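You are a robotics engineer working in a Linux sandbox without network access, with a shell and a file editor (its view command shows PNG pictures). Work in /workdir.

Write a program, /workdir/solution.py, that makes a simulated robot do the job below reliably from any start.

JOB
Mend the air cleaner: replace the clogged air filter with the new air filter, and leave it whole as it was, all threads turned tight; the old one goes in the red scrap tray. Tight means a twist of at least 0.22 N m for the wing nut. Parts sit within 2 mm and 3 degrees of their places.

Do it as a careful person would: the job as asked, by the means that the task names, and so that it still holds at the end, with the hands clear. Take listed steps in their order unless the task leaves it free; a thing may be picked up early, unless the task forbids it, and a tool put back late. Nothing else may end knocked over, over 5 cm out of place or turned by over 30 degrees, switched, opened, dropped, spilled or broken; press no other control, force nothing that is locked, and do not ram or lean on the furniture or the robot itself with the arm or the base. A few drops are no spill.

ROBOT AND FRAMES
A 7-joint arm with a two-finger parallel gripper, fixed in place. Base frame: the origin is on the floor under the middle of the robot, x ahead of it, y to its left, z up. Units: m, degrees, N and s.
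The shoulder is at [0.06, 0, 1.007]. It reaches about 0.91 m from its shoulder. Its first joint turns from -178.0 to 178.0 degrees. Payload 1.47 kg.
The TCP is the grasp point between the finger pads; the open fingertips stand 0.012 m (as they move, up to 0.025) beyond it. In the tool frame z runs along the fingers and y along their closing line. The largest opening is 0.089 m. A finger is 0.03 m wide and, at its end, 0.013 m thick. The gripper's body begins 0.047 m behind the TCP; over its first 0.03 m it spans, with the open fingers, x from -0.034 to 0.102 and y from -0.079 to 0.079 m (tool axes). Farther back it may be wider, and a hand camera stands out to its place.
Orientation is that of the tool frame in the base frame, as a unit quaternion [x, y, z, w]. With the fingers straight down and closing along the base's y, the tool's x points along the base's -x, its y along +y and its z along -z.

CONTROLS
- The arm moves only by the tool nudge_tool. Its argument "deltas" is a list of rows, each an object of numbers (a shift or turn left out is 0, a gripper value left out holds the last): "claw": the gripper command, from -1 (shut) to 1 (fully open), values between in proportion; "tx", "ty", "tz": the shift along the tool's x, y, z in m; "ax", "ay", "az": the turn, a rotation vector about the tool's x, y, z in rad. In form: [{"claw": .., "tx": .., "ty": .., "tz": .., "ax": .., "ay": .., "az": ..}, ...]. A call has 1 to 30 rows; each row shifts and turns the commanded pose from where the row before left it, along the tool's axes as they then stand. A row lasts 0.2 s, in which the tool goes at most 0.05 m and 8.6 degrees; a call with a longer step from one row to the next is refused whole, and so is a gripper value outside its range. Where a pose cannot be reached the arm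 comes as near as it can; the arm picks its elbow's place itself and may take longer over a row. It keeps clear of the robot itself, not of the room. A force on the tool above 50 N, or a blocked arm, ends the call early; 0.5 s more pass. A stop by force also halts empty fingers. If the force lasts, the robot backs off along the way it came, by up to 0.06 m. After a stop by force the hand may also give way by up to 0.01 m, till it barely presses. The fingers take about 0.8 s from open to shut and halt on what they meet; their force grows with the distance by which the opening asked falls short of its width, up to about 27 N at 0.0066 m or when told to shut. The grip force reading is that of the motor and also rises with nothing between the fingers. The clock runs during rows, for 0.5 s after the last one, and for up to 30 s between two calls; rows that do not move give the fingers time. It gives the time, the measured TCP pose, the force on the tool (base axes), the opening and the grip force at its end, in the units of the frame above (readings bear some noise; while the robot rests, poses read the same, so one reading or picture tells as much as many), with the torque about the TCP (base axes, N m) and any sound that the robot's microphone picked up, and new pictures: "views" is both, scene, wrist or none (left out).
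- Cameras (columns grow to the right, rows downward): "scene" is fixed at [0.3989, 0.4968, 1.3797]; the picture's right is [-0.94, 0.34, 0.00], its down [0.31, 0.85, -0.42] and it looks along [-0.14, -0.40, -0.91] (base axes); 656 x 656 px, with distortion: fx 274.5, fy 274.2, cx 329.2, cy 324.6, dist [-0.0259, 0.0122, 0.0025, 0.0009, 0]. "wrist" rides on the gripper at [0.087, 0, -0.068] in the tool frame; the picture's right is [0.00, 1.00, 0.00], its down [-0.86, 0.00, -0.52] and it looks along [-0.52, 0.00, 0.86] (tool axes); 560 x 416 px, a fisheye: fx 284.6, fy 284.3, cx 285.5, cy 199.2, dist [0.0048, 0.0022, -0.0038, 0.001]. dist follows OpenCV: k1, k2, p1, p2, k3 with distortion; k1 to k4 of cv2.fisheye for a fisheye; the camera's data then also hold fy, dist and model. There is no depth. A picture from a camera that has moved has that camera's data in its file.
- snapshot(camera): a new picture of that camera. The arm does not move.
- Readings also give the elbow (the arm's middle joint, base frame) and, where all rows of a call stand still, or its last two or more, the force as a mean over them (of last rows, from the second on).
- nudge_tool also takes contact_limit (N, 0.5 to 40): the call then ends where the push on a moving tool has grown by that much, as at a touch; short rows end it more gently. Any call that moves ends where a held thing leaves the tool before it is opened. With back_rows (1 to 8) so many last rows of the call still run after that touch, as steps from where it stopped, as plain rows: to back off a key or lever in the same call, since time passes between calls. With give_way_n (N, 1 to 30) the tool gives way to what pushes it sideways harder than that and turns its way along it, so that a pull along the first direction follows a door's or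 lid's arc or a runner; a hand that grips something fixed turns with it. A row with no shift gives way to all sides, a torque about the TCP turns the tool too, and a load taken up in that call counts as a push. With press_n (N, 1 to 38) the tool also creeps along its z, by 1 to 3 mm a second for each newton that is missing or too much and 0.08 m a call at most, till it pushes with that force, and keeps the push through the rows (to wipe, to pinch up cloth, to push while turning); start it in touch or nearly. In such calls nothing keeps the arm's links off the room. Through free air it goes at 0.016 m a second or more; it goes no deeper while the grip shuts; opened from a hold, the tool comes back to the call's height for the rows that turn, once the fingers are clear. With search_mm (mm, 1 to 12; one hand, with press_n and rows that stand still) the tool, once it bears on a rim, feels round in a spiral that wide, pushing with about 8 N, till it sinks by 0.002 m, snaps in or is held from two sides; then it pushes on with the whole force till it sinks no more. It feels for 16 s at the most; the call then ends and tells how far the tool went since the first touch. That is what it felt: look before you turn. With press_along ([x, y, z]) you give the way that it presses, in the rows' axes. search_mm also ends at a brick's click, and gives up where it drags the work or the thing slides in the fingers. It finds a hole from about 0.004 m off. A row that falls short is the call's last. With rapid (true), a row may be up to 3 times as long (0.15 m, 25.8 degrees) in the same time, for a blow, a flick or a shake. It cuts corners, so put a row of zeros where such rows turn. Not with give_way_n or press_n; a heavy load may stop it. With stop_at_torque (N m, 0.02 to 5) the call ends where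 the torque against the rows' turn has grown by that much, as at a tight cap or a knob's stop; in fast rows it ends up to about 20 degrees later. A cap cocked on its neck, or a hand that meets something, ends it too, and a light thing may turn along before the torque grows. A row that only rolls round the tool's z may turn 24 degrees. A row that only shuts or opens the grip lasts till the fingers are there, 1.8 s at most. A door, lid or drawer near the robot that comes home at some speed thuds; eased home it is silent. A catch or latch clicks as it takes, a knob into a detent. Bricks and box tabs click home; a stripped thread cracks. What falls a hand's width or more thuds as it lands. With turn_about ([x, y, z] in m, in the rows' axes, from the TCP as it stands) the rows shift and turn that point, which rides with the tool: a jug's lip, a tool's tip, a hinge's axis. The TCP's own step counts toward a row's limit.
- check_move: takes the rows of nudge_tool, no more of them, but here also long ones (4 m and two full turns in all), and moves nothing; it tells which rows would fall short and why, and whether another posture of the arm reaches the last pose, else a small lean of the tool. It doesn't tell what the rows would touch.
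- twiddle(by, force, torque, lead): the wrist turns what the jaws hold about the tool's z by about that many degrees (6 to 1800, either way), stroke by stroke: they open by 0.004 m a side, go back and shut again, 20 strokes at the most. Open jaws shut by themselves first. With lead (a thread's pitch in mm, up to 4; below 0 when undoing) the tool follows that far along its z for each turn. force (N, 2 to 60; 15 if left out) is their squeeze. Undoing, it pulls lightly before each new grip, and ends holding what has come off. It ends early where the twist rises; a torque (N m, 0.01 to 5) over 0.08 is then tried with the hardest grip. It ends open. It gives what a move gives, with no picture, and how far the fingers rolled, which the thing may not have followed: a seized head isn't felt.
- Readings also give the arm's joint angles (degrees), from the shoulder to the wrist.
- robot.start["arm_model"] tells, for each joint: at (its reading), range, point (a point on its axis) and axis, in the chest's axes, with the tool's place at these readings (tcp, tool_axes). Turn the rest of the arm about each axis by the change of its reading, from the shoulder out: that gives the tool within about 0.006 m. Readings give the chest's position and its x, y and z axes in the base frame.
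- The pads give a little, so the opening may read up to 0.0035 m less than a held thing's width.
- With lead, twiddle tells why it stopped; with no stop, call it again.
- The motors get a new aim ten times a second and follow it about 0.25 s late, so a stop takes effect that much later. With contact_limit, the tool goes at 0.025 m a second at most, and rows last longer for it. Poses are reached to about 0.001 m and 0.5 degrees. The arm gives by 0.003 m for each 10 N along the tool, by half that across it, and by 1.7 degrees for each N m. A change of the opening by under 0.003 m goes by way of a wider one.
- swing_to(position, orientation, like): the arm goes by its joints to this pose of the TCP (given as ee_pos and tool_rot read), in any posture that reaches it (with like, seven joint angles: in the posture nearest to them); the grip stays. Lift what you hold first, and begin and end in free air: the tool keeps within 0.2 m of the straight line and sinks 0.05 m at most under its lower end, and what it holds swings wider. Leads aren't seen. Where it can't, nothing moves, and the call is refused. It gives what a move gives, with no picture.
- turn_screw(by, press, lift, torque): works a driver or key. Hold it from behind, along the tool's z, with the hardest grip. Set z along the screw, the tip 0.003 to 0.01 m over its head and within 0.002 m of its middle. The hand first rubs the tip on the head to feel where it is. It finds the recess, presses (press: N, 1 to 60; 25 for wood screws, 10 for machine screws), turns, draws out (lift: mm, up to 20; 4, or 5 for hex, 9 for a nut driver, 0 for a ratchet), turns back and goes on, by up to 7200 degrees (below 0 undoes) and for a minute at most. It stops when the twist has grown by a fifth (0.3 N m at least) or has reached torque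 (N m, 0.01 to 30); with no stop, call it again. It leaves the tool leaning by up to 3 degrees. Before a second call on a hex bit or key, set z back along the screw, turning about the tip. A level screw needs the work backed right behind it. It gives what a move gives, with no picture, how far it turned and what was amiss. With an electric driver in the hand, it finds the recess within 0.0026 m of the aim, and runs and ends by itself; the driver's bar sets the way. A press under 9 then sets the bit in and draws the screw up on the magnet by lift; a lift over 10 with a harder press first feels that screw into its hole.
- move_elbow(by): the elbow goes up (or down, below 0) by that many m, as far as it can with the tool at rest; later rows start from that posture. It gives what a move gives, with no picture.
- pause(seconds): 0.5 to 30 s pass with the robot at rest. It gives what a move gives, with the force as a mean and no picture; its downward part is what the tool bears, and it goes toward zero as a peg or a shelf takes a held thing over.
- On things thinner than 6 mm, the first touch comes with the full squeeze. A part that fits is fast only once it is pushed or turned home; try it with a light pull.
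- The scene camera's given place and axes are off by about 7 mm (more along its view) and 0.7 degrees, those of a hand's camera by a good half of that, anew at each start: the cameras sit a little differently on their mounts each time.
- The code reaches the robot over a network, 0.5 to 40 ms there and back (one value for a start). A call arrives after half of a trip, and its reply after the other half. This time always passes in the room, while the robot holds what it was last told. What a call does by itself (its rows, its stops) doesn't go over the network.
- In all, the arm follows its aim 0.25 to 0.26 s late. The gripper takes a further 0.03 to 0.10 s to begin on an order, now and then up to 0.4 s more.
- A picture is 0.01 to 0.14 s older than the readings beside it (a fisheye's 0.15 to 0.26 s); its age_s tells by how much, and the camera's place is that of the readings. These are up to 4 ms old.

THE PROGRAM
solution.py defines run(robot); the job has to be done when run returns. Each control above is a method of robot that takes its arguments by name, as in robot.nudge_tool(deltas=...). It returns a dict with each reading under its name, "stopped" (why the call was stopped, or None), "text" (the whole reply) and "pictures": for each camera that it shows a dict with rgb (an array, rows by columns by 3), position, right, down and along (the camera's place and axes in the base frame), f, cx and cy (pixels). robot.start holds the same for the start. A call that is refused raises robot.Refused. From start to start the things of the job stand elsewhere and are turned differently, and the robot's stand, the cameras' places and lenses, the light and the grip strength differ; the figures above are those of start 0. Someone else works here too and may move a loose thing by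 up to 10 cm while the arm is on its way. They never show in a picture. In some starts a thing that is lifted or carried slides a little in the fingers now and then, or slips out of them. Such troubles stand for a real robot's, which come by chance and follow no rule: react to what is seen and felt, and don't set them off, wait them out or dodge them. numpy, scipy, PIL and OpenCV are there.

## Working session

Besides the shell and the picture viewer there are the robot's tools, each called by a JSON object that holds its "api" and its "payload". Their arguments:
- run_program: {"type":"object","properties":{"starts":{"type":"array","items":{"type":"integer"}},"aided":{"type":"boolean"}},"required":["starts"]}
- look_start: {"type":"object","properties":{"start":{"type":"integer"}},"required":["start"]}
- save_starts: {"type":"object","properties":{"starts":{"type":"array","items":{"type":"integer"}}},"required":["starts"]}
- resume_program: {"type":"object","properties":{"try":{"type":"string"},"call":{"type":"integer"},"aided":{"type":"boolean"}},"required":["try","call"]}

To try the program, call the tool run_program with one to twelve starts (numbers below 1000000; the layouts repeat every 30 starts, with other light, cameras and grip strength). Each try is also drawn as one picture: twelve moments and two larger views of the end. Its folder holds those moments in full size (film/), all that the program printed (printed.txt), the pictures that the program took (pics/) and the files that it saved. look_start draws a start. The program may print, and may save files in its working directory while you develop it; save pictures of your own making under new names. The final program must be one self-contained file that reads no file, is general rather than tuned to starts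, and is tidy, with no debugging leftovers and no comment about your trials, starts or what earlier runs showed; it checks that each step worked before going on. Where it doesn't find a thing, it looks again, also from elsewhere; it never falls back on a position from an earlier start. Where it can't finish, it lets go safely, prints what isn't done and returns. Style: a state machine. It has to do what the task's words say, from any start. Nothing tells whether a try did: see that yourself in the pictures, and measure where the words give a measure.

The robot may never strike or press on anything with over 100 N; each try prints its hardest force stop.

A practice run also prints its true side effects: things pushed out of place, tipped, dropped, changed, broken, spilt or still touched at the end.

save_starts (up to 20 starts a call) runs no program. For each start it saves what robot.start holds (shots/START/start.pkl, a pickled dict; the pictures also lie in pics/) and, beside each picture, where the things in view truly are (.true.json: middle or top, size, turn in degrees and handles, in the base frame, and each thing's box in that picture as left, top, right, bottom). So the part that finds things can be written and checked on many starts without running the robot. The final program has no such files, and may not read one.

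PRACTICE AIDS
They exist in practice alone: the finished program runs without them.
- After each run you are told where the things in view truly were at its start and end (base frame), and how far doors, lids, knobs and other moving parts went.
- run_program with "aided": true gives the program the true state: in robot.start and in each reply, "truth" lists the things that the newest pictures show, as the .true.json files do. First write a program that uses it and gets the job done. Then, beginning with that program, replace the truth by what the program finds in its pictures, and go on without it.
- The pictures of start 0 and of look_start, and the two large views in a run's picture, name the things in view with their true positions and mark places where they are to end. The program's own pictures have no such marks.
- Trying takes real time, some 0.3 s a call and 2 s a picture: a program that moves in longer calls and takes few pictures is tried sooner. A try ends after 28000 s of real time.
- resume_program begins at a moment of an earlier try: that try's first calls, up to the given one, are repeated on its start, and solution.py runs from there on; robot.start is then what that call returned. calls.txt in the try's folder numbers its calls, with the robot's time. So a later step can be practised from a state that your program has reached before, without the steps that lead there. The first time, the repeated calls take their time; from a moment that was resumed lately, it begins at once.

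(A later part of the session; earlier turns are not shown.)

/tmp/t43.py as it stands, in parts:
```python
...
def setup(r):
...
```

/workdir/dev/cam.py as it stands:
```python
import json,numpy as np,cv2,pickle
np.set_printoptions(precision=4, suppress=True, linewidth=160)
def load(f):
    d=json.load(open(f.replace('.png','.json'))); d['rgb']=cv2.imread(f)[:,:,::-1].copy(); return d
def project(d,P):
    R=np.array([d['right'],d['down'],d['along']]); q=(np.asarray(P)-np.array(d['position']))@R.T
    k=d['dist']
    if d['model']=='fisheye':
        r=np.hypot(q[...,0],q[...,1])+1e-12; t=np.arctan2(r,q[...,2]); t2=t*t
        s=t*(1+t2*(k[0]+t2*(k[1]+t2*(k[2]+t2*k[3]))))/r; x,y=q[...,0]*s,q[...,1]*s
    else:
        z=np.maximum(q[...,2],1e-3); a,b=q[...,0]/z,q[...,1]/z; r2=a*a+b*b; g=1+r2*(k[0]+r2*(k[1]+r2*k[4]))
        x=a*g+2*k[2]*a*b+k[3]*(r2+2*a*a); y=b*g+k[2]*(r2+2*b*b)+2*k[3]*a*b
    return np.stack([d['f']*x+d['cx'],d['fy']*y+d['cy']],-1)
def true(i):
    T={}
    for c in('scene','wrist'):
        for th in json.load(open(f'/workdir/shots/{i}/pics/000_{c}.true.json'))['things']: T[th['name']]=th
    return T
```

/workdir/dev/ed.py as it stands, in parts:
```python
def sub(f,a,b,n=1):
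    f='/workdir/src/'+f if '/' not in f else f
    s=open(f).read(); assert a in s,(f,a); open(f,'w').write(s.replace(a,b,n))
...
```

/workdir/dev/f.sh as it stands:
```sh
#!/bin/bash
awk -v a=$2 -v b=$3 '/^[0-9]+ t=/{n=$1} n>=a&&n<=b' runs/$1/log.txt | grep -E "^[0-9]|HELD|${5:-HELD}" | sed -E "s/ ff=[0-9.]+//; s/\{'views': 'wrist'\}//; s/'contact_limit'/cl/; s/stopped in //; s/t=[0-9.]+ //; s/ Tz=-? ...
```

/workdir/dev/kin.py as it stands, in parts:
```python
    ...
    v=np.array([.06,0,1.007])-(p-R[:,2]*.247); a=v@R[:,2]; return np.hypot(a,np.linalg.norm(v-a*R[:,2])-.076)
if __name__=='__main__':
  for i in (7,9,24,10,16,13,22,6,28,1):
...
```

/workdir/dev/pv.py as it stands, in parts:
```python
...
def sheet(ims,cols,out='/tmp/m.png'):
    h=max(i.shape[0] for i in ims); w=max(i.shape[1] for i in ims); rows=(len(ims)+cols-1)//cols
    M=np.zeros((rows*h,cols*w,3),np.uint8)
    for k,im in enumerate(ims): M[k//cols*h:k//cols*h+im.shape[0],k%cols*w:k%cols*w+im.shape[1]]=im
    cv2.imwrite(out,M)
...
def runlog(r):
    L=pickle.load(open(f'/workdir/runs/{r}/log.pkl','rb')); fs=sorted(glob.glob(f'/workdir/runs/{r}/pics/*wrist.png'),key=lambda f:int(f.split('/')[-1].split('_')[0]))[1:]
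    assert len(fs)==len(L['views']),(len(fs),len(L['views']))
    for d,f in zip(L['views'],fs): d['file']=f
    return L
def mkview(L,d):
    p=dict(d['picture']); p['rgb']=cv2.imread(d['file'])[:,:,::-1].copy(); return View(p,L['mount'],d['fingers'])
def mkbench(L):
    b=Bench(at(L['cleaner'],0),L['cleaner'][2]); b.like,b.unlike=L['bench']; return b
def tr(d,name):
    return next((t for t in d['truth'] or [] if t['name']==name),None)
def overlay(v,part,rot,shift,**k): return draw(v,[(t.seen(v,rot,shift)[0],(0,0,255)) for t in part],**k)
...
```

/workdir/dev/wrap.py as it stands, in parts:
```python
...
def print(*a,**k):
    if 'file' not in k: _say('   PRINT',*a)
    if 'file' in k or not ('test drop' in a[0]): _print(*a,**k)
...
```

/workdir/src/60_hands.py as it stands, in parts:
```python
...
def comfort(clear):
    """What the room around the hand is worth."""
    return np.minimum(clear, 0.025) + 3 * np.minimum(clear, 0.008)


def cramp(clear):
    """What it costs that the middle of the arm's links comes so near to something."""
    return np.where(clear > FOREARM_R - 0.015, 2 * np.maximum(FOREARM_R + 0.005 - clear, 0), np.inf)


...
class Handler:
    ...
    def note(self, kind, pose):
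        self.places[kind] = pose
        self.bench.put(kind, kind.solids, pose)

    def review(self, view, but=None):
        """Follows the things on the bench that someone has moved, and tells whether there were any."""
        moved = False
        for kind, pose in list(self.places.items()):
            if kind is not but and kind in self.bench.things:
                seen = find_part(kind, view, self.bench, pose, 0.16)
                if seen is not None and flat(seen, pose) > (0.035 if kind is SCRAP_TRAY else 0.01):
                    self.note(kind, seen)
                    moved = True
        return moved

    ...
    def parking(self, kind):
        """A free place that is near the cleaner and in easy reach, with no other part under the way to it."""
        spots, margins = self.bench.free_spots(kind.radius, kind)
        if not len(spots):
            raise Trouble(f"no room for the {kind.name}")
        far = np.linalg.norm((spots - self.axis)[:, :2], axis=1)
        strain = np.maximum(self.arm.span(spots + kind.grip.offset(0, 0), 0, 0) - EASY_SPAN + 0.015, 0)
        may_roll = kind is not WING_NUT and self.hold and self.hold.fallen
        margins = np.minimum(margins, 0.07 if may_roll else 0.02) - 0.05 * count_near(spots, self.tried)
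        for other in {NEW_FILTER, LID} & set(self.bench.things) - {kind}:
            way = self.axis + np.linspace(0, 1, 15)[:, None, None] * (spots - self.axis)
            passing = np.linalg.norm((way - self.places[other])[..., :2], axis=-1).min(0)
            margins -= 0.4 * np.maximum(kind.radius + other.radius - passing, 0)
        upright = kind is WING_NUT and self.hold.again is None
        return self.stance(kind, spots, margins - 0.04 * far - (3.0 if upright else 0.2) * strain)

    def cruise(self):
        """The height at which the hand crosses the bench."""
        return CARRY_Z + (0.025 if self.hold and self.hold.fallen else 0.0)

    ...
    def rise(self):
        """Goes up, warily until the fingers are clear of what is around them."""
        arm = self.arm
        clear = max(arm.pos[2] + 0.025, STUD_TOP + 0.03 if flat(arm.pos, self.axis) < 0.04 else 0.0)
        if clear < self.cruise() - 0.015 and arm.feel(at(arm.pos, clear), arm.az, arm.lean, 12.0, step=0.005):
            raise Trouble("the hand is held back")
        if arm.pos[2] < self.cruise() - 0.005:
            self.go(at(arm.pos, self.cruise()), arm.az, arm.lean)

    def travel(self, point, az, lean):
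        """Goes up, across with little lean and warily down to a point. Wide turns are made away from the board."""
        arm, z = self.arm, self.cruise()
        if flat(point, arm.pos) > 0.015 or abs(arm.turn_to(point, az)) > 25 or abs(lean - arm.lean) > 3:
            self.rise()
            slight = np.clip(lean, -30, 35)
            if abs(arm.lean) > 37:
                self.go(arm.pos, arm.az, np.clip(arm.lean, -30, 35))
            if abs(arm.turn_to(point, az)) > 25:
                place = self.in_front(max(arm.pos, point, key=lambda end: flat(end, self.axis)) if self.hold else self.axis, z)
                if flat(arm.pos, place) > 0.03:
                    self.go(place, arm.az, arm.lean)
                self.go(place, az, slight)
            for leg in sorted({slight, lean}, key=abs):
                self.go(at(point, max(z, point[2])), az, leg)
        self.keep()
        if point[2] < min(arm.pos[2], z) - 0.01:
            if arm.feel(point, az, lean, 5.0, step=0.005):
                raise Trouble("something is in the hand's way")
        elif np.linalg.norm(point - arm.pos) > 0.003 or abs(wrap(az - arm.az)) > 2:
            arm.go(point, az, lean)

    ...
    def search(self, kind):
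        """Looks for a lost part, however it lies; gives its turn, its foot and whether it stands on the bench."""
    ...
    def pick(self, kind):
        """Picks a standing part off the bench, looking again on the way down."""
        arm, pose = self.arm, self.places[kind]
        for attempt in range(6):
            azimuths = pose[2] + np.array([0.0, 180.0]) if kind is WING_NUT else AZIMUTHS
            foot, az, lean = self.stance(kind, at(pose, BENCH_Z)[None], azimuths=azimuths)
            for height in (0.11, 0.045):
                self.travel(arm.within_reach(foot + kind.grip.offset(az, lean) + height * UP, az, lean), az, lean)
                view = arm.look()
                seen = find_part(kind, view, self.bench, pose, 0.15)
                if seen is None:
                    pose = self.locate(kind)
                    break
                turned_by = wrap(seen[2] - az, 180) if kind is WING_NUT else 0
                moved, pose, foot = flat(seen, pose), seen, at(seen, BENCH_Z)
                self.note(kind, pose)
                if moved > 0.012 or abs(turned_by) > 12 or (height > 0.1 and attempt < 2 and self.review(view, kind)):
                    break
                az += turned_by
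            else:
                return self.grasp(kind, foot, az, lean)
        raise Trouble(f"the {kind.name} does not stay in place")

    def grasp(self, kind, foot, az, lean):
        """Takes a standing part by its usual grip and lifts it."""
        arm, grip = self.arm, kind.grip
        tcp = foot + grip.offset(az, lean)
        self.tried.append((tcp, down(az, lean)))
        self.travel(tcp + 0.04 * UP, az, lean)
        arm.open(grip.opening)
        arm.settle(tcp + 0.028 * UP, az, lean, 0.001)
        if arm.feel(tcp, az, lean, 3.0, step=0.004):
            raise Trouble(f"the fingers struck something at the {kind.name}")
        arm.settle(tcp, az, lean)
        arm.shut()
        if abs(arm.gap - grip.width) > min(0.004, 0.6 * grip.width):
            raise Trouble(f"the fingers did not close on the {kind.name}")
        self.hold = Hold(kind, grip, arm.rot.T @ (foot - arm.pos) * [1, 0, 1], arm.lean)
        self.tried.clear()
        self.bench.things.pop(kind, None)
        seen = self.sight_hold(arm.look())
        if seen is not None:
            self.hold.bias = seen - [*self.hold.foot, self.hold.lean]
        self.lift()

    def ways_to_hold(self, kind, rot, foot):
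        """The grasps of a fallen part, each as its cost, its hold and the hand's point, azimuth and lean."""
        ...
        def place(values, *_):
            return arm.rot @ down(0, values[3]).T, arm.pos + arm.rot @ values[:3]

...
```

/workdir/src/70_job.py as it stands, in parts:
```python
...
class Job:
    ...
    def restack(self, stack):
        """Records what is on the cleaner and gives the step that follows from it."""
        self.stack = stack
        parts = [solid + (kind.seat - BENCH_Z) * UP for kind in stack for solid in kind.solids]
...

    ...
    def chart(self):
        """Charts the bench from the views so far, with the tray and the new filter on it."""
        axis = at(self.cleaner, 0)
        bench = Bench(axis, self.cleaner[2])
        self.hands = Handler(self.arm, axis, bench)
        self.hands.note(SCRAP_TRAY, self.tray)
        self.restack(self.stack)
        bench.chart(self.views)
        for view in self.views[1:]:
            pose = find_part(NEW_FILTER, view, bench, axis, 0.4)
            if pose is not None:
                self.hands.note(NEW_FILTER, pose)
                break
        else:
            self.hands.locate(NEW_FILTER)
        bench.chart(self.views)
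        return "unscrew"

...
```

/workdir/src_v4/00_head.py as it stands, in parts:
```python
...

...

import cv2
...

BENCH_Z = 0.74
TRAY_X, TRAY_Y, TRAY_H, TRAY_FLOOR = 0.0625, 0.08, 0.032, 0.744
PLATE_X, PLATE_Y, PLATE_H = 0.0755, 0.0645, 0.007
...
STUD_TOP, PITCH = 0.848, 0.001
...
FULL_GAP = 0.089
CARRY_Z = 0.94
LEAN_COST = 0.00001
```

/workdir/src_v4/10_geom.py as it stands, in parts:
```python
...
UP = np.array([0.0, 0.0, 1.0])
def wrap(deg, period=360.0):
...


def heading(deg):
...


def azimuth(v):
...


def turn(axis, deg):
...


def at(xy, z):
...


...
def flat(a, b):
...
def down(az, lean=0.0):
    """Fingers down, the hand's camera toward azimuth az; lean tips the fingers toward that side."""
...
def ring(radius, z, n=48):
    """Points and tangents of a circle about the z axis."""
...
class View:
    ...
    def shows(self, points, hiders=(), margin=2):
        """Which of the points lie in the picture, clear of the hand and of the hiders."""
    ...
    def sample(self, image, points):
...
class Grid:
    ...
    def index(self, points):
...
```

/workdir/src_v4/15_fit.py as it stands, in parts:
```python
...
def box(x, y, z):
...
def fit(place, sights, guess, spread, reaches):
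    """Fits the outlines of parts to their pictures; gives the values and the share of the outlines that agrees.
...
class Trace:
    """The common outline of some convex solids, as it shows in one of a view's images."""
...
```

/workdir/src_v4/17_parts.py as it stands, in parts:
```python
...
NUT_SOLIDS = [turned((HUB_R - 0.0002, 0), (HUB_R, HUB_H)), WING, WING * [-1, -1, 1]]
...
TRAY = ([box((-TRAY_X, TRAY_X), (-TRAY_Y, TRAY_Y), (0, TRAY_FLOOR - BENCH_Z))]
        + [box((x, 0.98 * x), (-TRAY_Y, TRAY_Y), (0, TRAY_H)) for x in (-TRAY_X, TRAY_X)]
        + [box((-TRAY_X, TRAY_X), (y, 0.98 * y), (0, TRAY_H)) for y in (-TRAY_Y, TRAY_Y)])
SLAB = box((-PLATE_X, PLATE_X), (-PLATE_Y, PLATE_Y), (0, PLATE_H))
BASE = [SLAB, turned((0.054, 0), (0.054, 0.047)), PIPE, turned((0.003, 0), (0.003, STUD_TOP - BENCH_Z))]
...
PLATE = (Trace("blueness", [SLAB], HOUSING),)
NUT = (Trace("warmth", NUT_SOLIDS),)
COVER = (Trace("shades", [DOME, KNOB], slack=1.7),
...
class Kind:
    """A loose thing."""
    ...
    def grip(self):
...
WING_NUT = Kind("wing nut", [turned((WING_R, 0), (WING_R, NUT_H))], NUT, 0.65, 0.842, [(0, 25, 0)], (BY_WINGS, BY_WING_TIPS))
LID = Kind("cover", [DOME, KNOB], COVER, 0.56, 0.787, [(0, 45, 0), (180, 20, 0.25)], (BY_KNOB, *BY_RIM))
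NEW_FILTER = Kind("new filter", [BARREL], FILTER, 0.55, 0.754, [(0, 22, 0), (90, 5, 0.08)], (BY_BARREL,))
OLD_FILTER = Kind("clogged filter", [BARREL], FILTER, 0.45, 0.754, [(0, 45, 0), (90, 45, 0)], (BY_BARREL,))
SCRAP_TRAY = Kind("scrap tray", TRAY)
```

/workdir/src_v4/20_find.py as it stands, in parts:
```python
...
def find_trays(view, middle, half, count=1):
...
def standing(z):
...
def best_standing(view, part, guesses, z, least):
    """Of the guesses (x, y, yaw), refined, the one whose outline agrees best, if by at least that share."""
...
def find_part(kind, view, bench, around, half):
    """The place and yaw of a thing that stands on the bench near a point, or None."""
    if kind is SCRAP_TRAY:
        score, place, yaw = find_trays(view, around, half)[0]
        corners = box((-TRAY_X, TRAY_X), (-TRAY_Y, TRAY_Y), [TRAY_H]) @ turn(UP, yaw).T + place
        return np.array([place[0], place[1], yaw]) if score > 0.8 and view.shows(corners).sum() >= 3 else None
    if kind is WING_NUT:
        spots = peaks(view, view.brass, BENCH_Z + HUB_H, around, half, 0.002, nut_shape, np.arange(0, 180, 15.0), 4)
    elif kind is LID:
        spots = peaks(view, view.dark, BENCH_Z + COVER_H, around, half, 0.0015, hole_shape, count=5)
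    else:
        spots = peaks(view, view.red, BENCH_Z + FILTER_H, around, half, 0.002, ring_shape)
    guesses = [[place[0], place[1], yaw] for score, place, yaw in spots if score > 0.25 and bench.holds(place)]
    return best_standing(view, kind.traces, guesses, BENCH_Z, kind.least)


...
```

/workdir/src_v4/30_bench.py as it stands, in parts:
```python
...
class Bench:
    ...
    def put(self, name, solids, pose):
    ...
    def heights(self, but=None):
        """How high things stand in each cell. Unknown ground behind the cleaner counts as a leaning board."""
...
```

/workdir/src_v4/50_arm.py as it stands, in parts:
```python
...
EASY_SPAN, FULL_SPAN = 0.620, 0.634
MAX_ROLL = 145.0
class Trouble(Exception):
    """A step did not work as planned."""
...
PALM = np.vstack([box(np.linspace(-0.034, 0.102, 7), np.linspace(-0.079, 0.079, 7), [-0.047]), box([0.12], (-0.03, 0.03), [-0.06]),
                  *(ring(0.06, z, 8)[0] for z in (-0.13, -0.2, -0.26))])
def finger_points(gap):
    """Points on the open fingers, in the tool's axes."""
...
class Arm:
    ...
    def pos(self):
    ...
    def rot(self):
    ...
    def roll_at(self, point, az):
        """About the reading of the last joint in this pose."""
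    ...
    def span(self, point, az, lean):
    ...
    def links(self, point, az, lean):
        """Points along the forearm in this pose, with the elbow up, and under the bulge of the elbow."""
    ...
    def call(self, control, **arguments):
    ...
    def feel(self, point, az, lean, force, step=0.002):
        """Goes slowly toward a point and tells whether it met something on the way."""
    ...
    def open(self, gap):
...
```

```bash
cd /workdir; dev/f.sh 037_start95 128 136 170; dev/f.sh 037_start95 147 153 170;  dev/f.sh 037_start101 172 191 170; dev/f.sh 037_start101 210 214 170; dev/f.sh 037_start101 226 229 170; dev/f.sh 037_start101 410 416 170; cat > /tmp/t54.py <<'E'
exec(open('/workdir/dev/pv.py').read())
ims=[]
for a in sys.argv[1:]:
    r,*calls=a.split(':'); L=runlog(r)
    for d in L['views']:
        if str(d['call']) in calls:
            im=cv2.imread(d['file']); cv2.putText(im,r[-3:]+' '+str(d['call']),(5,20),0,.6,(255,255,255),2); ims.append(im)
sheet(ims,3)
E
grep -E "look" runs/037_start95/log.txt | awk '$1>120&&$1<130{print $1}' | xargs; grep -E "look" runs/037_start101/log.txt | awk '$1>190&&$1<210{print $1}' | xargs; grep -E "look" runs/037_start100/log.txt | awk '$1>127&&$1<140{print $1}' | xargs
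```

```text
128 search/look_round/look 1 p=[415.7 526.2 964.7] az=-19.1 L=0.1 gap=26.9 F=[-0.3 -0.1 -0.3] q3=1 q7=76 
129 rescue/open 2 p=[415.7 526.2 964.7] az=-19.1 L=0.1 gap=16.3 F=[0.1 -0.0 -0.1] q3=1 q7=76 
130 rescue/travel/go/go 8 p=[526.7 414.6 939.1] az=-19.2 L=-0.0 gap=16.3 F=[-0.0 -0.3 -0.1] q3=-1 q7=60 
131 rescue/travel/go/go 20 p=[526.7 414.3 940.5] az=112.9 L=-9.9 gap=16.3 F=[0.1 0.3 -0.4] q3=18 q7=-60 
132 rescue/travel/go/go 7 p=[408.4 496.3 940.4] az=112.9 L=-9.9 gap=16.3 F=[-0.4 0.4 0.1] q3=21 q7=-46 
133 rescue/travel/feel 19 {cl: 5.0} p=[409.3 496.6 845.1] az=112.2 L=-10.2 gap=16.3 F=[-0.2 0.0 -0.3] q3=20 q7=-43 
134 rescue/settle 3 p=[408.8 496.5 845.0] az=112.4 L=-10.2 gap=16.3 F=[-0.1 0.3 -0.2] q3=20 q7=-43 
135 rescue/feel 22 {cl: 2.0} p=[412.0 487.9 796.6] az=112.8 L=-10.3 gap=16.3 F=[0.8 -0.2 1.5] q3=17 q7=-43 STOP row 19: touch
136 rescue/feel 10 {cl: 10.0} p=[407.3 495.7 845.7] az=112.9 L=-9.8 gap=16.3 F=[-0.3 0.4 -0.4] q3=18 q7=-44 
147 rescue/travel/go/go 7 p=[528.4 412.8 938.9] az=-20.8 L=0.2 gap=15.9 F=[0.6 -0.2 -0.4] q3=-2 q7=62 
148 rescue/travel/go/go 25 p=[526.4 416.0 940.2] az=145.6 L=-0.0 gap=15.9 F=[-0.1 0.0 0.2] q3=27 q7=-95 
149 rescue/travel/go/go 7 p=[407.2 493.4 939.5] az=145.4 L=-0.1 gap=15.9 F=[-0.2 0.0 0.2] q3=30 q7=-81 
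150 rescue/travel/feel 19 {cl: 5.0} p=[407.6 491.7 844.3] az=146.0 L=0.1 gap=15.9 F=[0.1 0.1 -0.4] q3=26 q7=-80 
151 rescue/settle 3 p=[407.5 492.7 845.6] az=146.0 L=0.1 gap=15.9 F=[0.3 0.2 0.3] q3=26 q7=-80 
152 rescue/feel 22 {cl: 2.0} p=[407.5 492.9 797.0] az=145.5 L=0.2 gap=15.9 F=[0.3 0.0 0.1] q3=25 q7=-79 STOP row 18: touch
153 rescue/feel 10 {cl: 10.0} p=[407.6 492.6 845.1] az=145.6 L=0.1 gap=15.9 F=[-0.5 0.4 0.9] q3=27 q7=-80 
172 rescue/lift/rise/feel 6 {cl: 12.0} p=[-72.0 651.5 791.6] az=128.5 L=-5.4 gap=37.4 F=[-0.3 -0.7 0.4] q3=26 q7=-15 
173 rescue/lift/rise/go/go 8 p=[-68.6 638.6 965.2] az=128.5 L=-5.4 gap=37.4 F=[-0.2 -0.3 0.4] q3=28 q7=-18 
174 rescue/lift/check_hold/look 1 p=[-68.6 638.6 964.9] az=128.5 L=-5.4 gap=37.4 F=[-0.1 0.1 0.1] q3=28 q7=-18 
 HELD wing nut [-14.0 -0.3 20.3] yaw 40.0 tilt 85
175 park/carry/travel/go/go 13 p=[-69.4 639.2 963.6] az=-165.2 L=35.0 gap=37.4 F=[-0.1 -0.2 0.1] q3=53 q7=-92 
176 park/carry/travel/go/go 5 p=[-42.3 577.2 965.3] az=-165.2 L=35.0 gap=37.4 F=[0.1 -0.4 0.0] q3=58 q7=-96 
177 park/carry/travel/go/go 6 p=[-40.8 578.8 965.1] az=-164.9 L=60.0 gap=37.4 F=[0.2 0.2 -0.1] q3=62 q7=-102 
178 park/carry/check_hold/look 1 p=[-40.9 578.7 965.0] az=-164.9 L=60.0 gap=37.4 F=[-0.0 0.0 -0.1] q3=62 q7=-102 
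 HELD wing nut [-13.8 0.1 20.0] yaw 117.0 tilt 20
179 park/set_down/travel/feel 30 {cl: 5.0} p=[-35.8 587.2 839.2] az=-165.2 L=58.4 gap=37.4 F=[-0.6 -0.3 -0.5] q3=52 q7=-113 STOP row 30: the arm was blocked (forearm on s
180 lift/rise/feel 6 {cl: 12.0} p=[-35.1 586.9 863.8] az=-165.2 L=58.4 gap=37.4 F=[0.2 -0.1 0.5] q3=52 q7=-110 
181 lift/rise/go/go 6 p=[-34.1 587.8 967.0] az=-165.2 L=58.6 gap=37.4 F=[0.2 -0.2 -0.0] q3=57 q7=-104 
182 lift/check_hold/look 1 p=[-34.1 587.7 966.8] az=-165.2 L=58.6 gap=37.4 F=[0.1 0.2 -0.3] q3=57 q7=-104 
 HELD wing nut [-13.8 -0.3 19.3] yaw 120.0 tilt 22
183 park/carry/travel/go/go 6 p=[-35.4 587.2 966.1] az=-165.0 L=34.8 gap=37.4 F=[-0.3 0.1 0.1] q3=52 q7=-98 
184 park/carry/travel/go/go 5 p=[-51.2 615.8 964.4] az=179.7 L=35.0 gap=37.4 F=[-0.2 0.4 -0.2] q3=51 q7=-86 
185 park/carry/travel/go/go 6 p=[-50.7 615.9 965.5] az=-179.8 L=60.0 gap=37.4 F=[-0.2 0.1 0.0] q3=60 q7=-100 
186 park/carry/check_hold/look 1 p=[-50.7 615.9 965.5] az=-179.9 L=60.0 gap=37.4 F=[0.1 -0.0 -0.2] q3=60 q7=-100 
 HELD wing nut [-14.0 -0.1 18.8] yaw 106.0 tilt 20
187 park/set_down/travel/feel 30 {cl: 5.0} p=[-49.6 616.1 818.1] az=-179.9 L=59.8 gap=37.4 F=[-0.5 0.2 0.4] q3=53 q7=-109 
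188 park/set_down/travel/feel 3 {cl: 5.0} p=[-46.2 616.9 806.3] az=179.7 L=59.5 gap=37.4 F=[-0.2 0.1 -0.6] q3=51 q7=-110 
189 park/set_down/check_hold/look 1 p=[-46.3 617.0 806.1] az=179.9 L=59.5 gap=37.4 F=[-0.3 0.0 0.0] q3=51 q7=-110 
 HELD wing nut [-13.3 -0.1 19.1] yaw 105.0 tilt 21
190 park/set_down/feel 25 {cl: 2.0} p=[-41.7 623.5 802.4] az=179.4 L=58.6 gap=37.4 F=[0.3 -0.3 -0.3] q3=51 q7=-111 STOP row 9: the arm was blocked (forearm on something o
191 lower/travel/rise/feel 6 {cl: 12.0} p=[-43.6 620.0 821.2] az=179.5 L=59.2 gap=37.4 F=[-0.2 0.2 -0.9] q3=52 q7=-108 
210 rescue/travel/feel 21 {cl: 5.0} p=[-17.9 626.8 839.5] az=-166.0 L=14.7 gap=52.0 F=[0.3 1.0 -0.4] q3=38 q7=-93 
211 rescue/settle/go 3 p=[-17.9 626.9 837.5] az=-165.5 L=15.2 gap=52.0 F=[0.0 -0.1 -0.1] q3=38 q7=-94 
212 rescue/settle 3 p=[-16.9 625.8 836.5] az=-165.5 L=15.2 gap=52.0 F=[0.0 -0.3 0.1] q3=38 q7=-94 
213 rescue/feel 22 {cl: 2.0} p=[-29.8 622.2 787.4] az=-165.6 L=14.7 gap=52.0 F=[-0.4 -0.2 -0.4] q3=36 q7=-92 STOP row 20: touch
214 rescue/feel 11 {cl: 10.0} p=[-16.8 627.7 837.3] az=-166.0 L=15.2 gap=52.0 F=[-0.4 -0.1 0.2] q3=38 q7=-93 
226 rescue/travel/feel 21 {cl: 5.0} p=[-22.4 624.1 836.4] az=13.1 L=-10.2 gap=52.2 F=[-0.1 -0.7 0.6] q3=8 q7=78 
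227 rescue/settle 3 p=[-22.4 624.4 837.5] az=13.1 L=-10.2 gap=52.2 F=[0.1 -0.1 0.3] q3=8 q7=78 
228 rescue/feel 22 {cl: 2.0} p=[-29.1 622.4 792.6] az=13.4 L=-9.9 gap=52.2 F=[-0.2 -0.2 -0.5] q3=8 q7=79 STOP row 18: touch
229 rescue/feel 10 {cl: 10.0} p=[-23.3 626.1 838.3] az=13.5 L=-9.7 gap=52.2 F=[-0.5 0.5 -0.3] q3=8 q7=79 
410 pick/travel/feel 13 {cl: 5.0} p=[324.2 610.6 819.6] az=97.3 L=0.1 gap=14.9 F=[0.6 -0.2 0.5] q3=22 q7=-21 
411 pick/look 1 p=[324.3 610.7 820.0] az=97.3 L=0.2 gap=14.9 F=[-0.0 0.1 -0.2] q3=22 q7=-21 
412 pick/grasp/travel/go 3 p=[325.7 610.0 815.4] az=96.8 L=-0.3 gap=14.9 F=[-0.2 -0.3 -0.2] q3=21 q7=-21 
413 pick/grasp/open 2 p=[326.0 610.8 815.4] az=96.8 L=-0.3 gap=15.9 F=[0.1 0.2 -0.0] q3=21 q7=-21 
414 pick/grasp/settle/go 3 p=[324.9 609.7 801.6] az=96.8 L=-0.2 gap=15.9 F=[-0.0 0.1 -0.3] q3=21 q7=-21 
415 pick/grasp/settle 3 p=[324.9 610.9 802.4] az=96.8 L=-0.2 gap=15.9 F=[-0.0 0.0 -0.2] q3=21 q7=-21 
416 pick/grasp/feel 7 {cl: 3.0} p=[325.5 610.0 787.7] az=96.6 L=0.2 gap=15.8 F=[2.2 -0.2 0.5] q3=21 q7=-21 STOP row 6: touch
123 124 125 126 127 128
200 201 202 203 204 205
129 130 131 132 133 134 136
```

```bash
cd /workdir; grep -E "^(179|190) " runs/037_start101/log.txt | cut -c150-400; grep -E "^(179|190|191)\b" runs/037_start101/calls.txt | cut -c1-300; python3 /tmp/t54.py 037_start95:124:126:128 037_start101:203:411 037_start100:134
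```

```text
=0.01 q3=52 q7=-113 STOP stopped in row 30: the arm was blocked (forearm on something outside); the commanded pose  
 q7=-111 STOP stopped in row 9: the arm was blocked (forearm on something outside); the commanded pose i 
179 374.8 s nudge_tool
190 397.4 s nudge_tool
191 399.1 s nudge_tool
```

View /tmp/m.png

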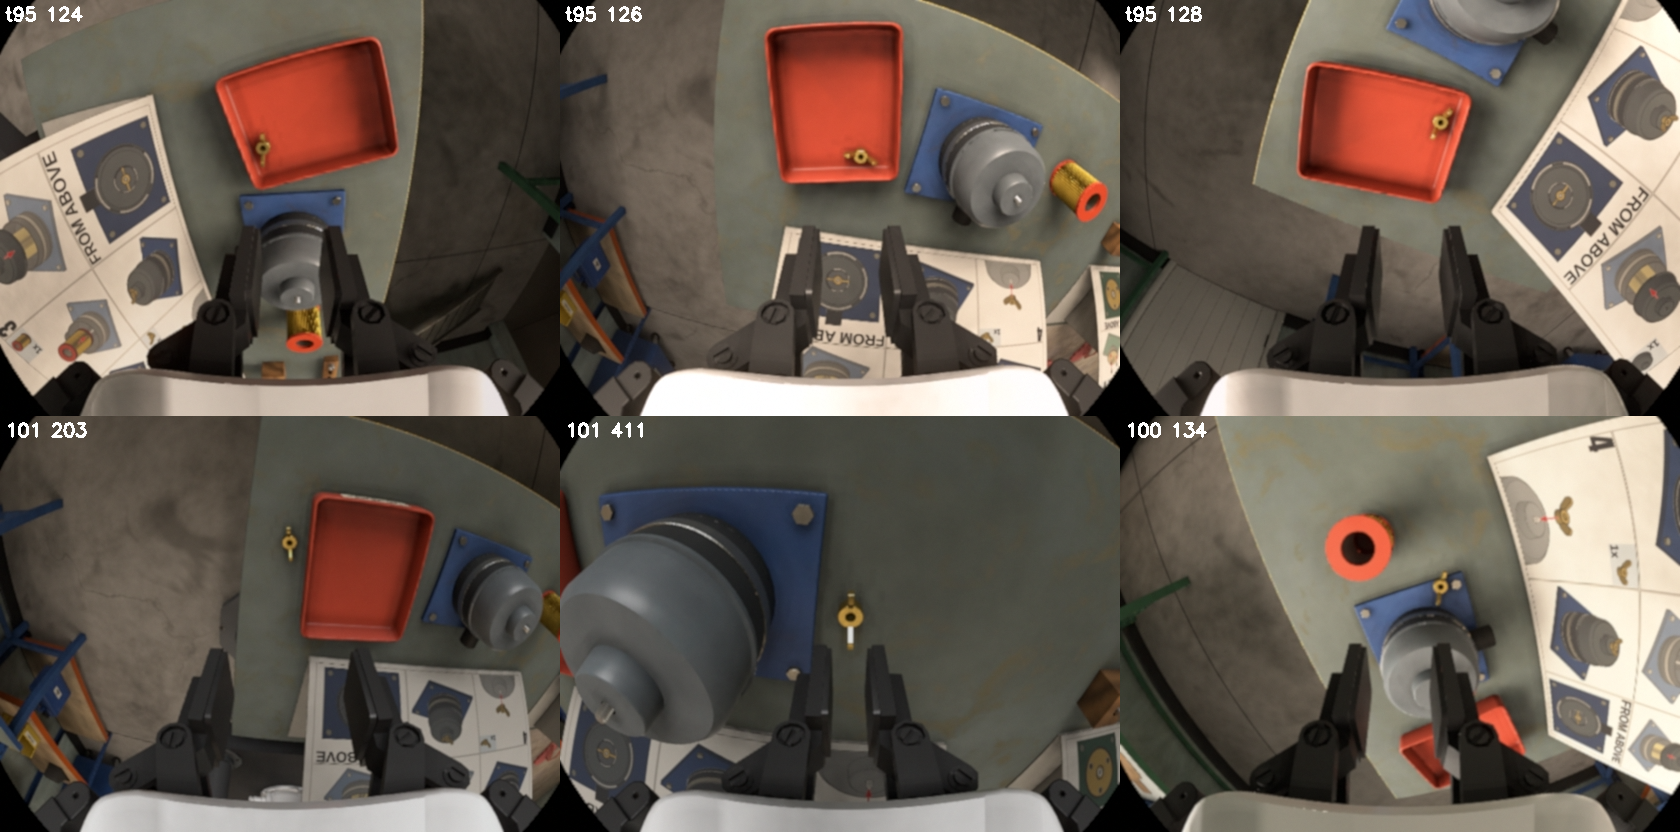

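```bash
cd /workdir; cat > /tmp/t55.py <<'E'
exec(open('/workdir/dev/pv.py').read())
import random; random.seed(1)
def rounded(x,y,r,z): return np.vstack([ring(r,z,12)[0]+[a*(x-r),b*(y-r),0] for a in (-1,1) for b in (-1,1)])
V={'box':box((-TRAY_X,TRAY_X),(-TRAY_Y,TRAY_Y),(0,TRAY_H)),
   'tap':np.vstack([box((-TRAY_X,TRAY_X),(-TRAY_Y,TRAY_Y),[TRAY_H]),box((-.0595,.0595),(-.077,.077),[0])]),
   'rnd':np.vstack([rounded(TRAY_X,TRAY_Y,.008,TRAY_H),rounded(.0595,.077,.008,0)])}
E={k:[] for k in ['raw',*V]}; ims=[]
for r in sorted(glob.glob('/workdir/runs/036*')):
    r=r.split('/')[-1]; L=runlog(r); b=mkbench(L)
    c=[(d,tr(d,'red scrap tray')) for d in L['views'] if tr(d,'red scrap tray')]
    for d,t in c[1:4]+random.sample(c[7:],5):
        v=mkview(L,d); p=at(t['centre'],0); g=find_part(SCRAP_TRAY,v,b,p+[.012,-.007,0],.16)
        if g is None: continue
        E['raw'].append((flat(g,p)*1e3,abs(wrap(g[2]-t['yaw'],180)),1))
        for k,s in V.items():
            f,q=fit(standing(BENCH_Z),[(v,(Trace('redness',[s],slack=1.5),))],g,[.01,.01,15],(8,4,2)); E[k].append((flat(f,p)*1e3,abs(wrap(f[2]-t['yaw'],180)),q))
        if len(ims)<8 and random.random()<.2: ims.append(overlay(v,(Trace('redness',[s]),),turn(UP,t['yaw']),at(p,BENCH_Z),sc=2))
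for k,e in E.items(): print(k,len(e),np.percentile(e,[5,50,90,100],axis=0).T.round(2).tolist())
sheet(ims,4)
E
python3 /tmp/t55.py; cat > solution.py <<'E'
import numpy as np
def run(robot):
    s=robot.start; print(s['ee_pos'],s['elbow'],s['joint angles'])
    for k in range(2):
        s=robot.move_elbow(by=0.2); print(s['ee_pos'],s['elbow'],s['joint angles'],s['stopped'],s['text'][:200])
E
```

```text
raw 37 [[2.83, 3.61, 9.23, 17.26], [0.0, 2.0, 6.2, 88.0], [1.0, 1.0, 1.0, 1.0]]
box 37 [[0.99, 3.91, 5.58, 22.66], [0.02, 0.38, 0.95, 89.73], [0.63, 0.89, 0.95, 0.96]]
tap 37 [[0.69, 1.53, 3.32, 22.67], [0.02, 0.32, 0.93, 89.78], [0.7, 0.95, 0.97, 0.99]]
rnd 37 [[0.64, 1.43, 3.21, 22.64], [0.02, 0.32, 0.89, 89.73], [0.66, 0.97, 0.99, 1.0]]
```

{"api": "resume_program", "payload": {"try": "037_start101", "call": 178}}

```text
start 101: the program ran to its end; ended at 369 s after 2 calls; force stops 0; side effects: none; picture: runs/038_start101/film.png
truly, at the start (base frame, m): new air filter middle [0.401, 0.614, 0.775], turned -28.0 degrees; air cleaner cover middle [0.23, 0.615, 0.814], turned 180.0 degrees; wing nut middle [0.23, 0.615, 0.851], turned 180.0 degrees; scrap top [0.051, 0.606, 0.744], turned -175.0 degrees; air cleaner leaflet middle [0.23, 0.374, 0.873], turned 180.0 degrees
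truly, at the end (base frame, m): new air filter middle [0.401, 0.614, 0.775], turned -28.0 degrees; air cleaner cover middle [0.23, 0.615, 0.815], turned 180.0 degrees; wing nut middle [0.326, 0.547, 0.749], turned -157.0 degrees; red scrap tray middle [0.051, 0.606, 0.756], turned -175.0 degrees; air cleaner leaflet middle [0.23, 0.374, 0.873], turned 180.0 degrees
[-0.0406, 0.5789, 0.9626] [0.2055, 0.2161, 1.1516] [46.0, 55.1, 57.2, 75.8, 14.8, 82.4, -105.0]
[-0.0409, 0.5784, 0.9624] [0.1384, 0.2268, 1.1875] [65.5, 43.1, 22.6, 74.1, 39.8, 90.8, -118.3] None t: 368.5
ee_pos: [-0.0409, 0.5784, 0.9624]
tool_rot: [-0.114, 0.858, -0.067, -0.496]
contact_force: [0.3, 0.1, -0.8]
ft_torque: [0.03, 0.02, 0.01]
finger_gap: 0.0
finger_force: 22.2
joint angles: [65.
[-0.0409, 0.5785, 0.9624] [0.1388, 0.2216, 1.1886] [65.4, 43.1, 22.7, 74.0, 39.7, 90.8, -118.2] None t: 369.3
ee_pos: [-0.0409, 0.5785, 0.9624]
tool_rot: [-0.114, 0.859, -0.067, -0.496]
contact_force: [0.5, 0.2, -0.4]
ft_torque: [0.0, -0.04, -0.01]
finger_gap: 0.0
finger_force: 22.7
joint angles: [65
```

View /tmp/m.png

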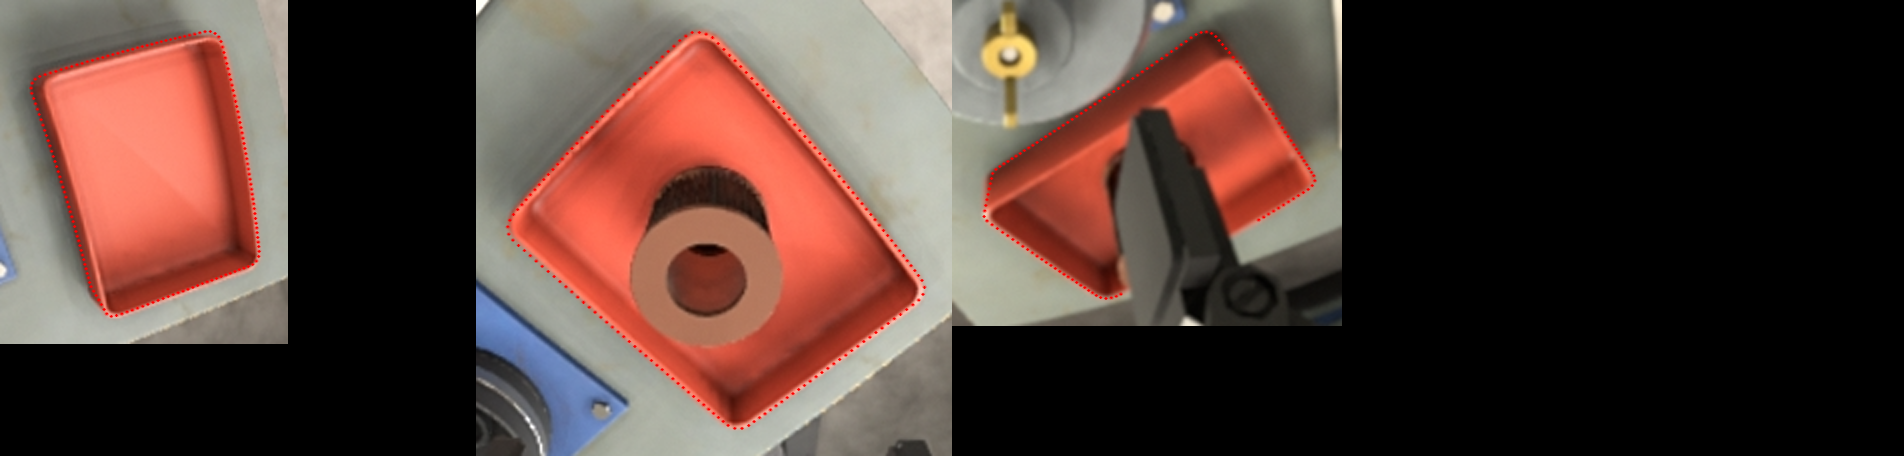

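```bash
cd /workdir; cat > /tmp/t56.py <<'E'
import re,glob,pickle,numpy as np
for f in sorted(glob.glob('/workdir/runs/02[0-5]*/log.txt')+glob.glob('/workdir/runs/03[67]*/log.txt')):
    try: L=pickle.load(open(f.replace('log.txt','log.pkl'),'rb'))
    except Exception: continue
    if L['cleaner'] is None: continue
    c=L['cleaner']; a=np.radians(c[2]); R=np.array([[np.cos(a),-np.sin(a)],[np.sin(a),np.cos(a)]]); lines=open(f).read().split('\n')
    B=lambda p:tuple(int(x) for x in ((np.array(p[:2])/1e3-c[:2])@R*100).round())
    last=None
    for i,l in enumerate(lines):
        m=re.match(r'(\d+) t=\S+ (\S+) .*p=\[([^\]]*)\]',l)
        if m: last=m
        if re.search(r'PRINT (unscrew|start_nut): (a part slipped|the wing nut is not in the f)',l):
            t=None
            for k in lines[i-3:i+60]:
                if 'PRINT' in k and k is not l and t: break
                q=re.search(r'TRUE wing nut \[([^\]]*)\] yaw \S+ tilt (\d+)',k)
                if q: t=q; break
            p=[float(x) for x in last[3].split()]
            print(f.split('/')[3][:3]+f.split('/')[3][9:],'/'.join(last[2].split('/')[:5]),B(p),int(p[2]),'->',t and (B([float(x) for x in t[1].split()]),t[1].split()[2],t[2]))
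E
python3 /tmp/t56.py
```

```text
02261 start_nut/carry/travel/go/go (-12, -3) 938 -> ((-12, -3), '749', '0')
02271 start_nut/pick/grasp/lift/rise (-13, 7) 801 -> ((-13, 7), '749', '0')
02271 start_nut/pick/grasp/lift/rise (-13, 7) 942 -> ((-11, 5), '746', '123')
02373 start_nut/pick/grasp/lift/rise (-13, 7) 941 -> ((-12, 4), '746', '123')
02373 start_nut/pick/grasp/lift/rise (-15, 8) 941 -> ((-15, 8), '749', '0')
02573 unscrew/lift/rise/feel (0, 0) 909 -> ((0, 0), '857', '0')
02573 start_nut/pick/grasp/lift/rise (-13, 7) 800 -> ((-13, 7), '749', '0')
02590 start_nut/carry/travel/go/go (-16, 0) 940 -> ((-16, 0), '749', '0')
02592 unscrew/lift/rise/feel (0, 0) 912 -> ((0, 0), '857', '0')
036101 unscrew/lift/check_hold/look (0, 0) 940 -> ((9, -6), '746', '123')
036101 start_nut/pick/grasp/lift/rise (-25, 7) 938 -> ((-26, 7), '749', '0')
036101 start_nut/pick/grasp/lift/rise (-25, 7) 938 -> ((-29, 6), '747', '90')
036102 start_nut/carry/travel/go/go (-1, -1) 937 -> ((-8, -8), '749', '0')
036105 start_nut/pick/grasp/lift/rise (-11, 2) 849 -> ((-11, 2), '749', '0')
037101 start_nut/carry/travel/go/go (-10, 0) 941 -> ((-10, 0), '749', '0')
037101 start_nut/pick/grasp/lift/rise (-15, 7) 800 -> ((-15, 7), '749', '0')
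037102 unscrew/lift/rise/feel (0, 0) 912 -> ((0, 0), '857', '0')
03773 unscrew/lift/check_hold/look (0, 0) 939 -> ((-1, -1), '853', '31')
03773 start_nut/pick/grasp/lift/rise (27, -5) 800 -> ((27, -5), '749', '0')
03797 start_nut/pick/grasp/lift/check_hold (-11, 6) 941 -> ((-11, 6), '749', '0')
```

```bash
cd /workdir; cat > /tmp/e6.py <<'E'
exec(open('/workdir/dev/ed.py').read())
f='60_hands.py'
sub('00_head.py',"CARRY_Z = 0.94\n","CARRY_Z, NUT_CARRY_Z = 0.94, 0.905\n")
sub(f,"for other in {NEW_FILTER, LID} &","for other in {NEW_FILTER, LID, SCRAP_TRAY} &")
sub(f,"with no other part under the way to it","with nothing else under the way to it")
sub(f,'''        """The height at which the hand crosses the bench."""
''','''        """The height at which the hand crosses the bench; low with the nut, which would bounce away if it fell."""
        if self.hold and self.hold.kind is WING_NUT:
            return NUT_CARRY_Z
''')
sub(f,"""        clear = max(arm.pos[2] + 0.025, STUD_TOP + 0.03 if flat(arm.pos, self.axis) < 0.04 else 0.0)
        if clear < self.cruise() - 0.015 and arm.feel(""","""        clear = max(arm.pos[2] + 0.025, STUD_TOP + 0.03 if flat(arm.pos, self.axis) < 0.04 else 0.0)
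        if arm.pos[2] < STUD_TOP + 0.05 and arm.feel(""")
sub(f,"""        if point[2] < min(arm.pos[2], z) - 0.01:
""","""        if point[2] < min(arm.pos[2], z) - 0.01:
            if abs(lean) > 22:
                arm.call("move_elbow", by=0.2)
""")
sub(f,"""        raise Trouble(f"the {kind.name} does not stay in place")
""","""        self.tried.append((at(pose, BENCH_Z), arm.rot))
        raise Trouble(f"the {kind.name} does not stay in place")
""")
sub(f,"""                if seen is not None and flat(seen, pose) > (0.035 if kind is SCRAP_TRAY else 0.01):
                    self.note(kind, seen)
                    moved = True
""","""                if seen is not None:
                    self.note(kind, seen)
                    moved |= flat(seen, pose) > 0.012
""")
sub('20_find.py',"""        score, place, yaw = find_trays(view, around, half)[0]
        corners = box((-TRAY_X, TRAY_X), (-TRAY_Y, TRAY_Y), [TRAY_H]) @ turn(UP, yaw).T + place
        return np.array([place[0], place[1], yaw]) if score > 0.8 and view.shows(corners).sum() >= 3 else None
""","""        score, place, yaw = find_trays(view, around, half)[0]
        whole = score > 0.8 and view.shows(RIM @ turn(UP, yaw).T + place).sum() >= 3
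        return best_standing(view, kind.traces, [[place[0], place[1], yaw]], BENCH_Z, kind.least) if whole else None
""")
sub('17_parts.py',"SLAB = box(","RIM = box((-TRAY_X, TRAY_X), (-TRAY_Y, TRAY_Y), [TRAY_H])\nSLAB = box(")
sub('17_parts.py',"NUT = (Trace(","TUB = (Trace(\"redness\", [np.vstack([RIM, RIM * [0.955, 0.96, 0]])], slack=1.5),)\nNUT = (Trace(")
sub('17_parts.py','SCRAP_TRAY = Kind("scrap tray", TRAY)','SCRAP_TRAY = Kind("scrap tray", TRAY, TUB, 0.75)')
sub('70_job.py',"""        self.restack(self.stack)
        bench.chart(self.views)
""","""        for view in self.views[:2]:
            self.hands.review(view)
        self.restack(self.stack)
        bench.chart(self.views)
""")
E
python3 /tmp/e6.py; cat > /tmp/t57.py <<'E'
exec(open('/tmp/t43.py').read().split("if __name__")[0])
# standing or lying nut at many places: is there a grasp with clear fingers?
r=sys.argv[1]; h=setup(r); arm=h.arm; b=h.bench
b.put('cleaner',BASE+[s+(LID.seat-BENCH_Z)*UP for s in LID.solids],np.r_[h.axis[:2],azimuth(b.grid.rot[:,0])])
room=b.room(b.heights(WING_NUT))
def clear(p): return min(room(p).min(), p[...,2].min()-BENCH_Z)
def best(rot,foot):
    out=[]
    for cost,hold,tcp,a,lean in h.ways_to_hold(WING_NUT,rot,foot):
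        if abs(arm.roll_at(tcp,a))>MAX_ROLL or arm.span(tcp,a,lean)>FULL_SPAN: continue
        hand=down(a,lean); path=tcp-np.array([0,.03,.065])[:,None,None]*hand[:,2]
        p,fi,li=clear(path+PALM@hand.T),clear(path+finger_points(hold.grip.opening)@hand.T),clear(arm.links(tcp,a,lean))
        if p>.003 and fi>-.006: out.append((round(float(comfort(p)+10*min(fi,.003)-cost-cramp(li)),3),WING_NUT.grips.index(hold.grip),int(a)%360,int(lean),hold.again is None,round(p*1e3),round(fi*1e3,1)))
    return sorted(out,reverse=True)
if __name__=='__main__':
    for o in best(turn(UP,-50+180),np.array([.410,.490,.744]))[:8]: print(o)
    for o in best(turn(UP,-35+180),np.array([.410,.490,.744]))[:8]: print(o)
E
python3 /tmp/t57.py runs/037_start95; python3 /tmp/t47.py runs/036_start{94,95,96,97,98,99,100,101,102,103,104,105} runs/037_start73
```

```text
(0.033, 0, 145, -10, True, 43, np.float64(-0.6))
(0.033, 0, 115, 10, True, 22, np.float64(-0.3))
(0.03, 0, 130, 0, True, 46, np.float64(-1.9))
(0.029, 0, 115, 5, True, 25, np.float64(-1.2))
(0.028, 0, 325, 10, True, 20, np.float64(-0.6))
(0.028, 0, 130, 5, True, 42, np.float64(-2.0))
(0.027, 0, 325, 15, True, 29, np.float64(-1.0))
(0.027, 0, 145, -15, True, 36, np.float64(-1.0))
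(0.041, 0, 145, -10, True, 43, np.float64(-0.6))
(0.036, 0, 325, 10, True, 20, np.float64(-0.6))
(0.036, 0, 160, 0, True, 30, np.float64(-0.6))
(0.034, 0, 325, 15, True, 29, np.float64(-1.0))
(0.034, 0, 145, -15, True, 36, np.float64(-1.0))
(0.03, 0, 325, 20, True, 37, np.float64(-1.1))
(0.03, 0, 145, -20, True, 29, np.float64(-1.1))
(0.028, 0, 160, -5, True, 27, np.float64(-1.3))
94 F (-16, -2) N (-2, -11) C (-23, 5) 0 53 | 95 F (-16, -1) N (-12, 7) C (-13, -9) 10 86 | 96 F (-15, 6) N (27, -10) C (-15, -4) 25 94 | 97 F (-16, -7) N (-12, 6) C (-21, 4) 5 101 | 98 F (-17, 5) N (27, -10) C (-15, -5) 20 104 | 99 F (-16, -9) N (10, -11) C (-15, 1) 0 105 | 00 F (-14, -2) N (-12, 5) C (-23, 7) 10 62 | 01 F (-17, 0) N (-12, 6) C (-14, -9) 20 93 | 02 F (-21, 4) N (-11, -10) C (-20, -7) 0 102 | 03 F (-24, 5) N (-16, 4) C (-15, -5) 15 137 | 04 F (-18, 6) N (-13, 0) C (-21, -5) 20 102 | 05 F (-17, 6) N (11, 7) C (-15, -5) 20 111 | 73 F (-24, 5) N (-16, 4) C (-15, -5) 15 136 | 
```

```bash
cd /workdir; cat > /tmp/t58.py <<'E'
exec(open('/tmp/t57.py').read().split("if __name__=='__main__'")[0])
rng=np.random.default_rng(0); tray=h.places[SCRAP_TRAY]; out={}
for n in range(90):
    zone=['plate','tray','near'][n%3]; lying=n//3%2
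    rot=turn(UP,rng.uniform(0,360))@(turn([0,1,0],90)@turn(UP,90) if lying else np.eye(3))
    body=np.vstack(NUT_SOLIDS)@rot.T
    for _ in range(999):
        if zone=='tray':
            p=at(tray,TRAY_FLOOR)+turn(UP,tray[2])@[rng.uniform(-.06,.06),rng.uniform(-.078,.078),0]
            if (abs((p+body-at(tray,0))@turn(UP,tray[2]))[:,:2]<[.057,.074]).all(): break
        else:
            q=heading(rng.uniform(0,360))*(rng.uniform(.06,.09) if zone=='plate' else rng.uniform(.09,.14)); on=abs(q[0])<PLATE_X and abs(q[1])<PLATE_Y
            p=h.axis+b.grid.rot@q+UP*(BENCH_Z+on*PLATE_H); t=(p+body-at(tray,0))@turn(UP,tray[2])
            if np.linalg.norm((p+body-h.axis)[:,:2],axis=1).min()>.055 and not (abs(q[0])<.03 and q[1]>0 and q[1]<.1) and (np.max(abs(t[:,:2])-[TRAY_X,TRAY_Y],1)>0).all() and flat(p,h.places[NEW_FILTER])>.05 and q[1]<.11: break
    o=best(rot,p-UP*body[:,2].min())
    out.setdefault((zone,lying),[]).append('-' if not o else '+' if o[0][-1]>0.5 else 'o' if max(x[-1] for x in o)>0.5 else 'x')
print(sys.argv[1][-3:],{k:''.join(sorted(v)) for k,v in out.items()})
E
(for s in 95 101; do python3 /tmp/t58.py runs/036_start$s; done) & (for s in 94 96; do python3 /tmp/t58.py runs/036_start$s; done); wait
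```

```text
t95 {('plate', 0): '+++++-----ooxxx', ('tray', 0): '++++++++++++++o', ('near', 0): '++++++++++++++o', ('plate', 1): '+++---ooxxxxxxx', ('tray', 1): '+++++++ooooooox', ('near', 1): '++++++++-ooxxxx'}
t94 {('plate', 0): '++++++++++--oxx', ('tray', 0): '++++++++++++++o', ('near', 0): '+++++++++++---x', ('plate', 1): '++++--oooxxxxxx', ('tray', 1): '+ooooooooooooox', ('near', 1): '++++++-------oo'}
101 {('plate', 0): '++++++----xxxxx', ('tray', 0): '+++++++++++++++', ('near', 0): '++++++++++++++o', ('plate', 1): '+++++------ooox', ('tray', 1): '+++ooooooooooox', ('near', 1): '+++++++++++oxxx'}
t96 {('plate', 0): '++-----------oo', ('tray', 0): '++++++++++++++o', ('near', 0): '+++++++++++-oox', ('plate', 1): '++-------oxxxxx', ('tray', 1): '++++++oooooooxx', ('near', 1): '+++++++---ooxxx'}
```

```bash
cd /workdir; sed -e "s/^b.put('cleaner'.*/b.put('cleaner',BASE+[BARREL+.014*UP],np.r_[h.axis[:2],azimuth(b.grid.rot[:,0])])/" /tmp/t57.py > /tmp/t57b.py; sed 's/t57.py/t57b.py/' /tmp/t58.py > /tmp/t58b.py; (for s in 95 101; do python3 /tmp/t58b.py runs/036_start$s; done) & (for s in 94 96; do python3 /tmp/t58b.py runs/036_start$s; done); wait
```

```text
t95 {('plate', 0): '++++++++oooooox', ('tray', 0): '++++++++++++++o', ('near', 0): '+++++++++++++++', ('plate', 1): '+++++--oooxxxxx', ('tray', 1): '+++++ooooooooox', ('near', 1): '++++++++ooooxxx'}
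t94 {('plate', 0): '+++++++++--ooxx', ('tray', 0): '++++++++++++++o', ('near', 0): '+++++++++++++--', ('plate', 1): '++++++--ooxxxxx', ('tray', 1): '++oooooooooooox', ('near', 1): '+++++++----oxxx'}
101 {('plate', 0): '+++++++++++++xx', ('tray', 0): '+++++++++++++++', ('near', 0): '+++++++++++++++', ('plate', 1): '++++++++----oox', ('tray', 1): '++++oooooooooox', ('near', 1): '++++++++++ooooo'}
t96 {('plate', 0): '++++++++++---oo', ('tray', 0): '++++++++++++++o', ('near', 0): '++++++++++++++o', ('plate', 1): '+++++----oxxxxx', ('tray', 1): '+++++ooooooooxx', ('near', 1): '+++++++ooooxxxx'}
```

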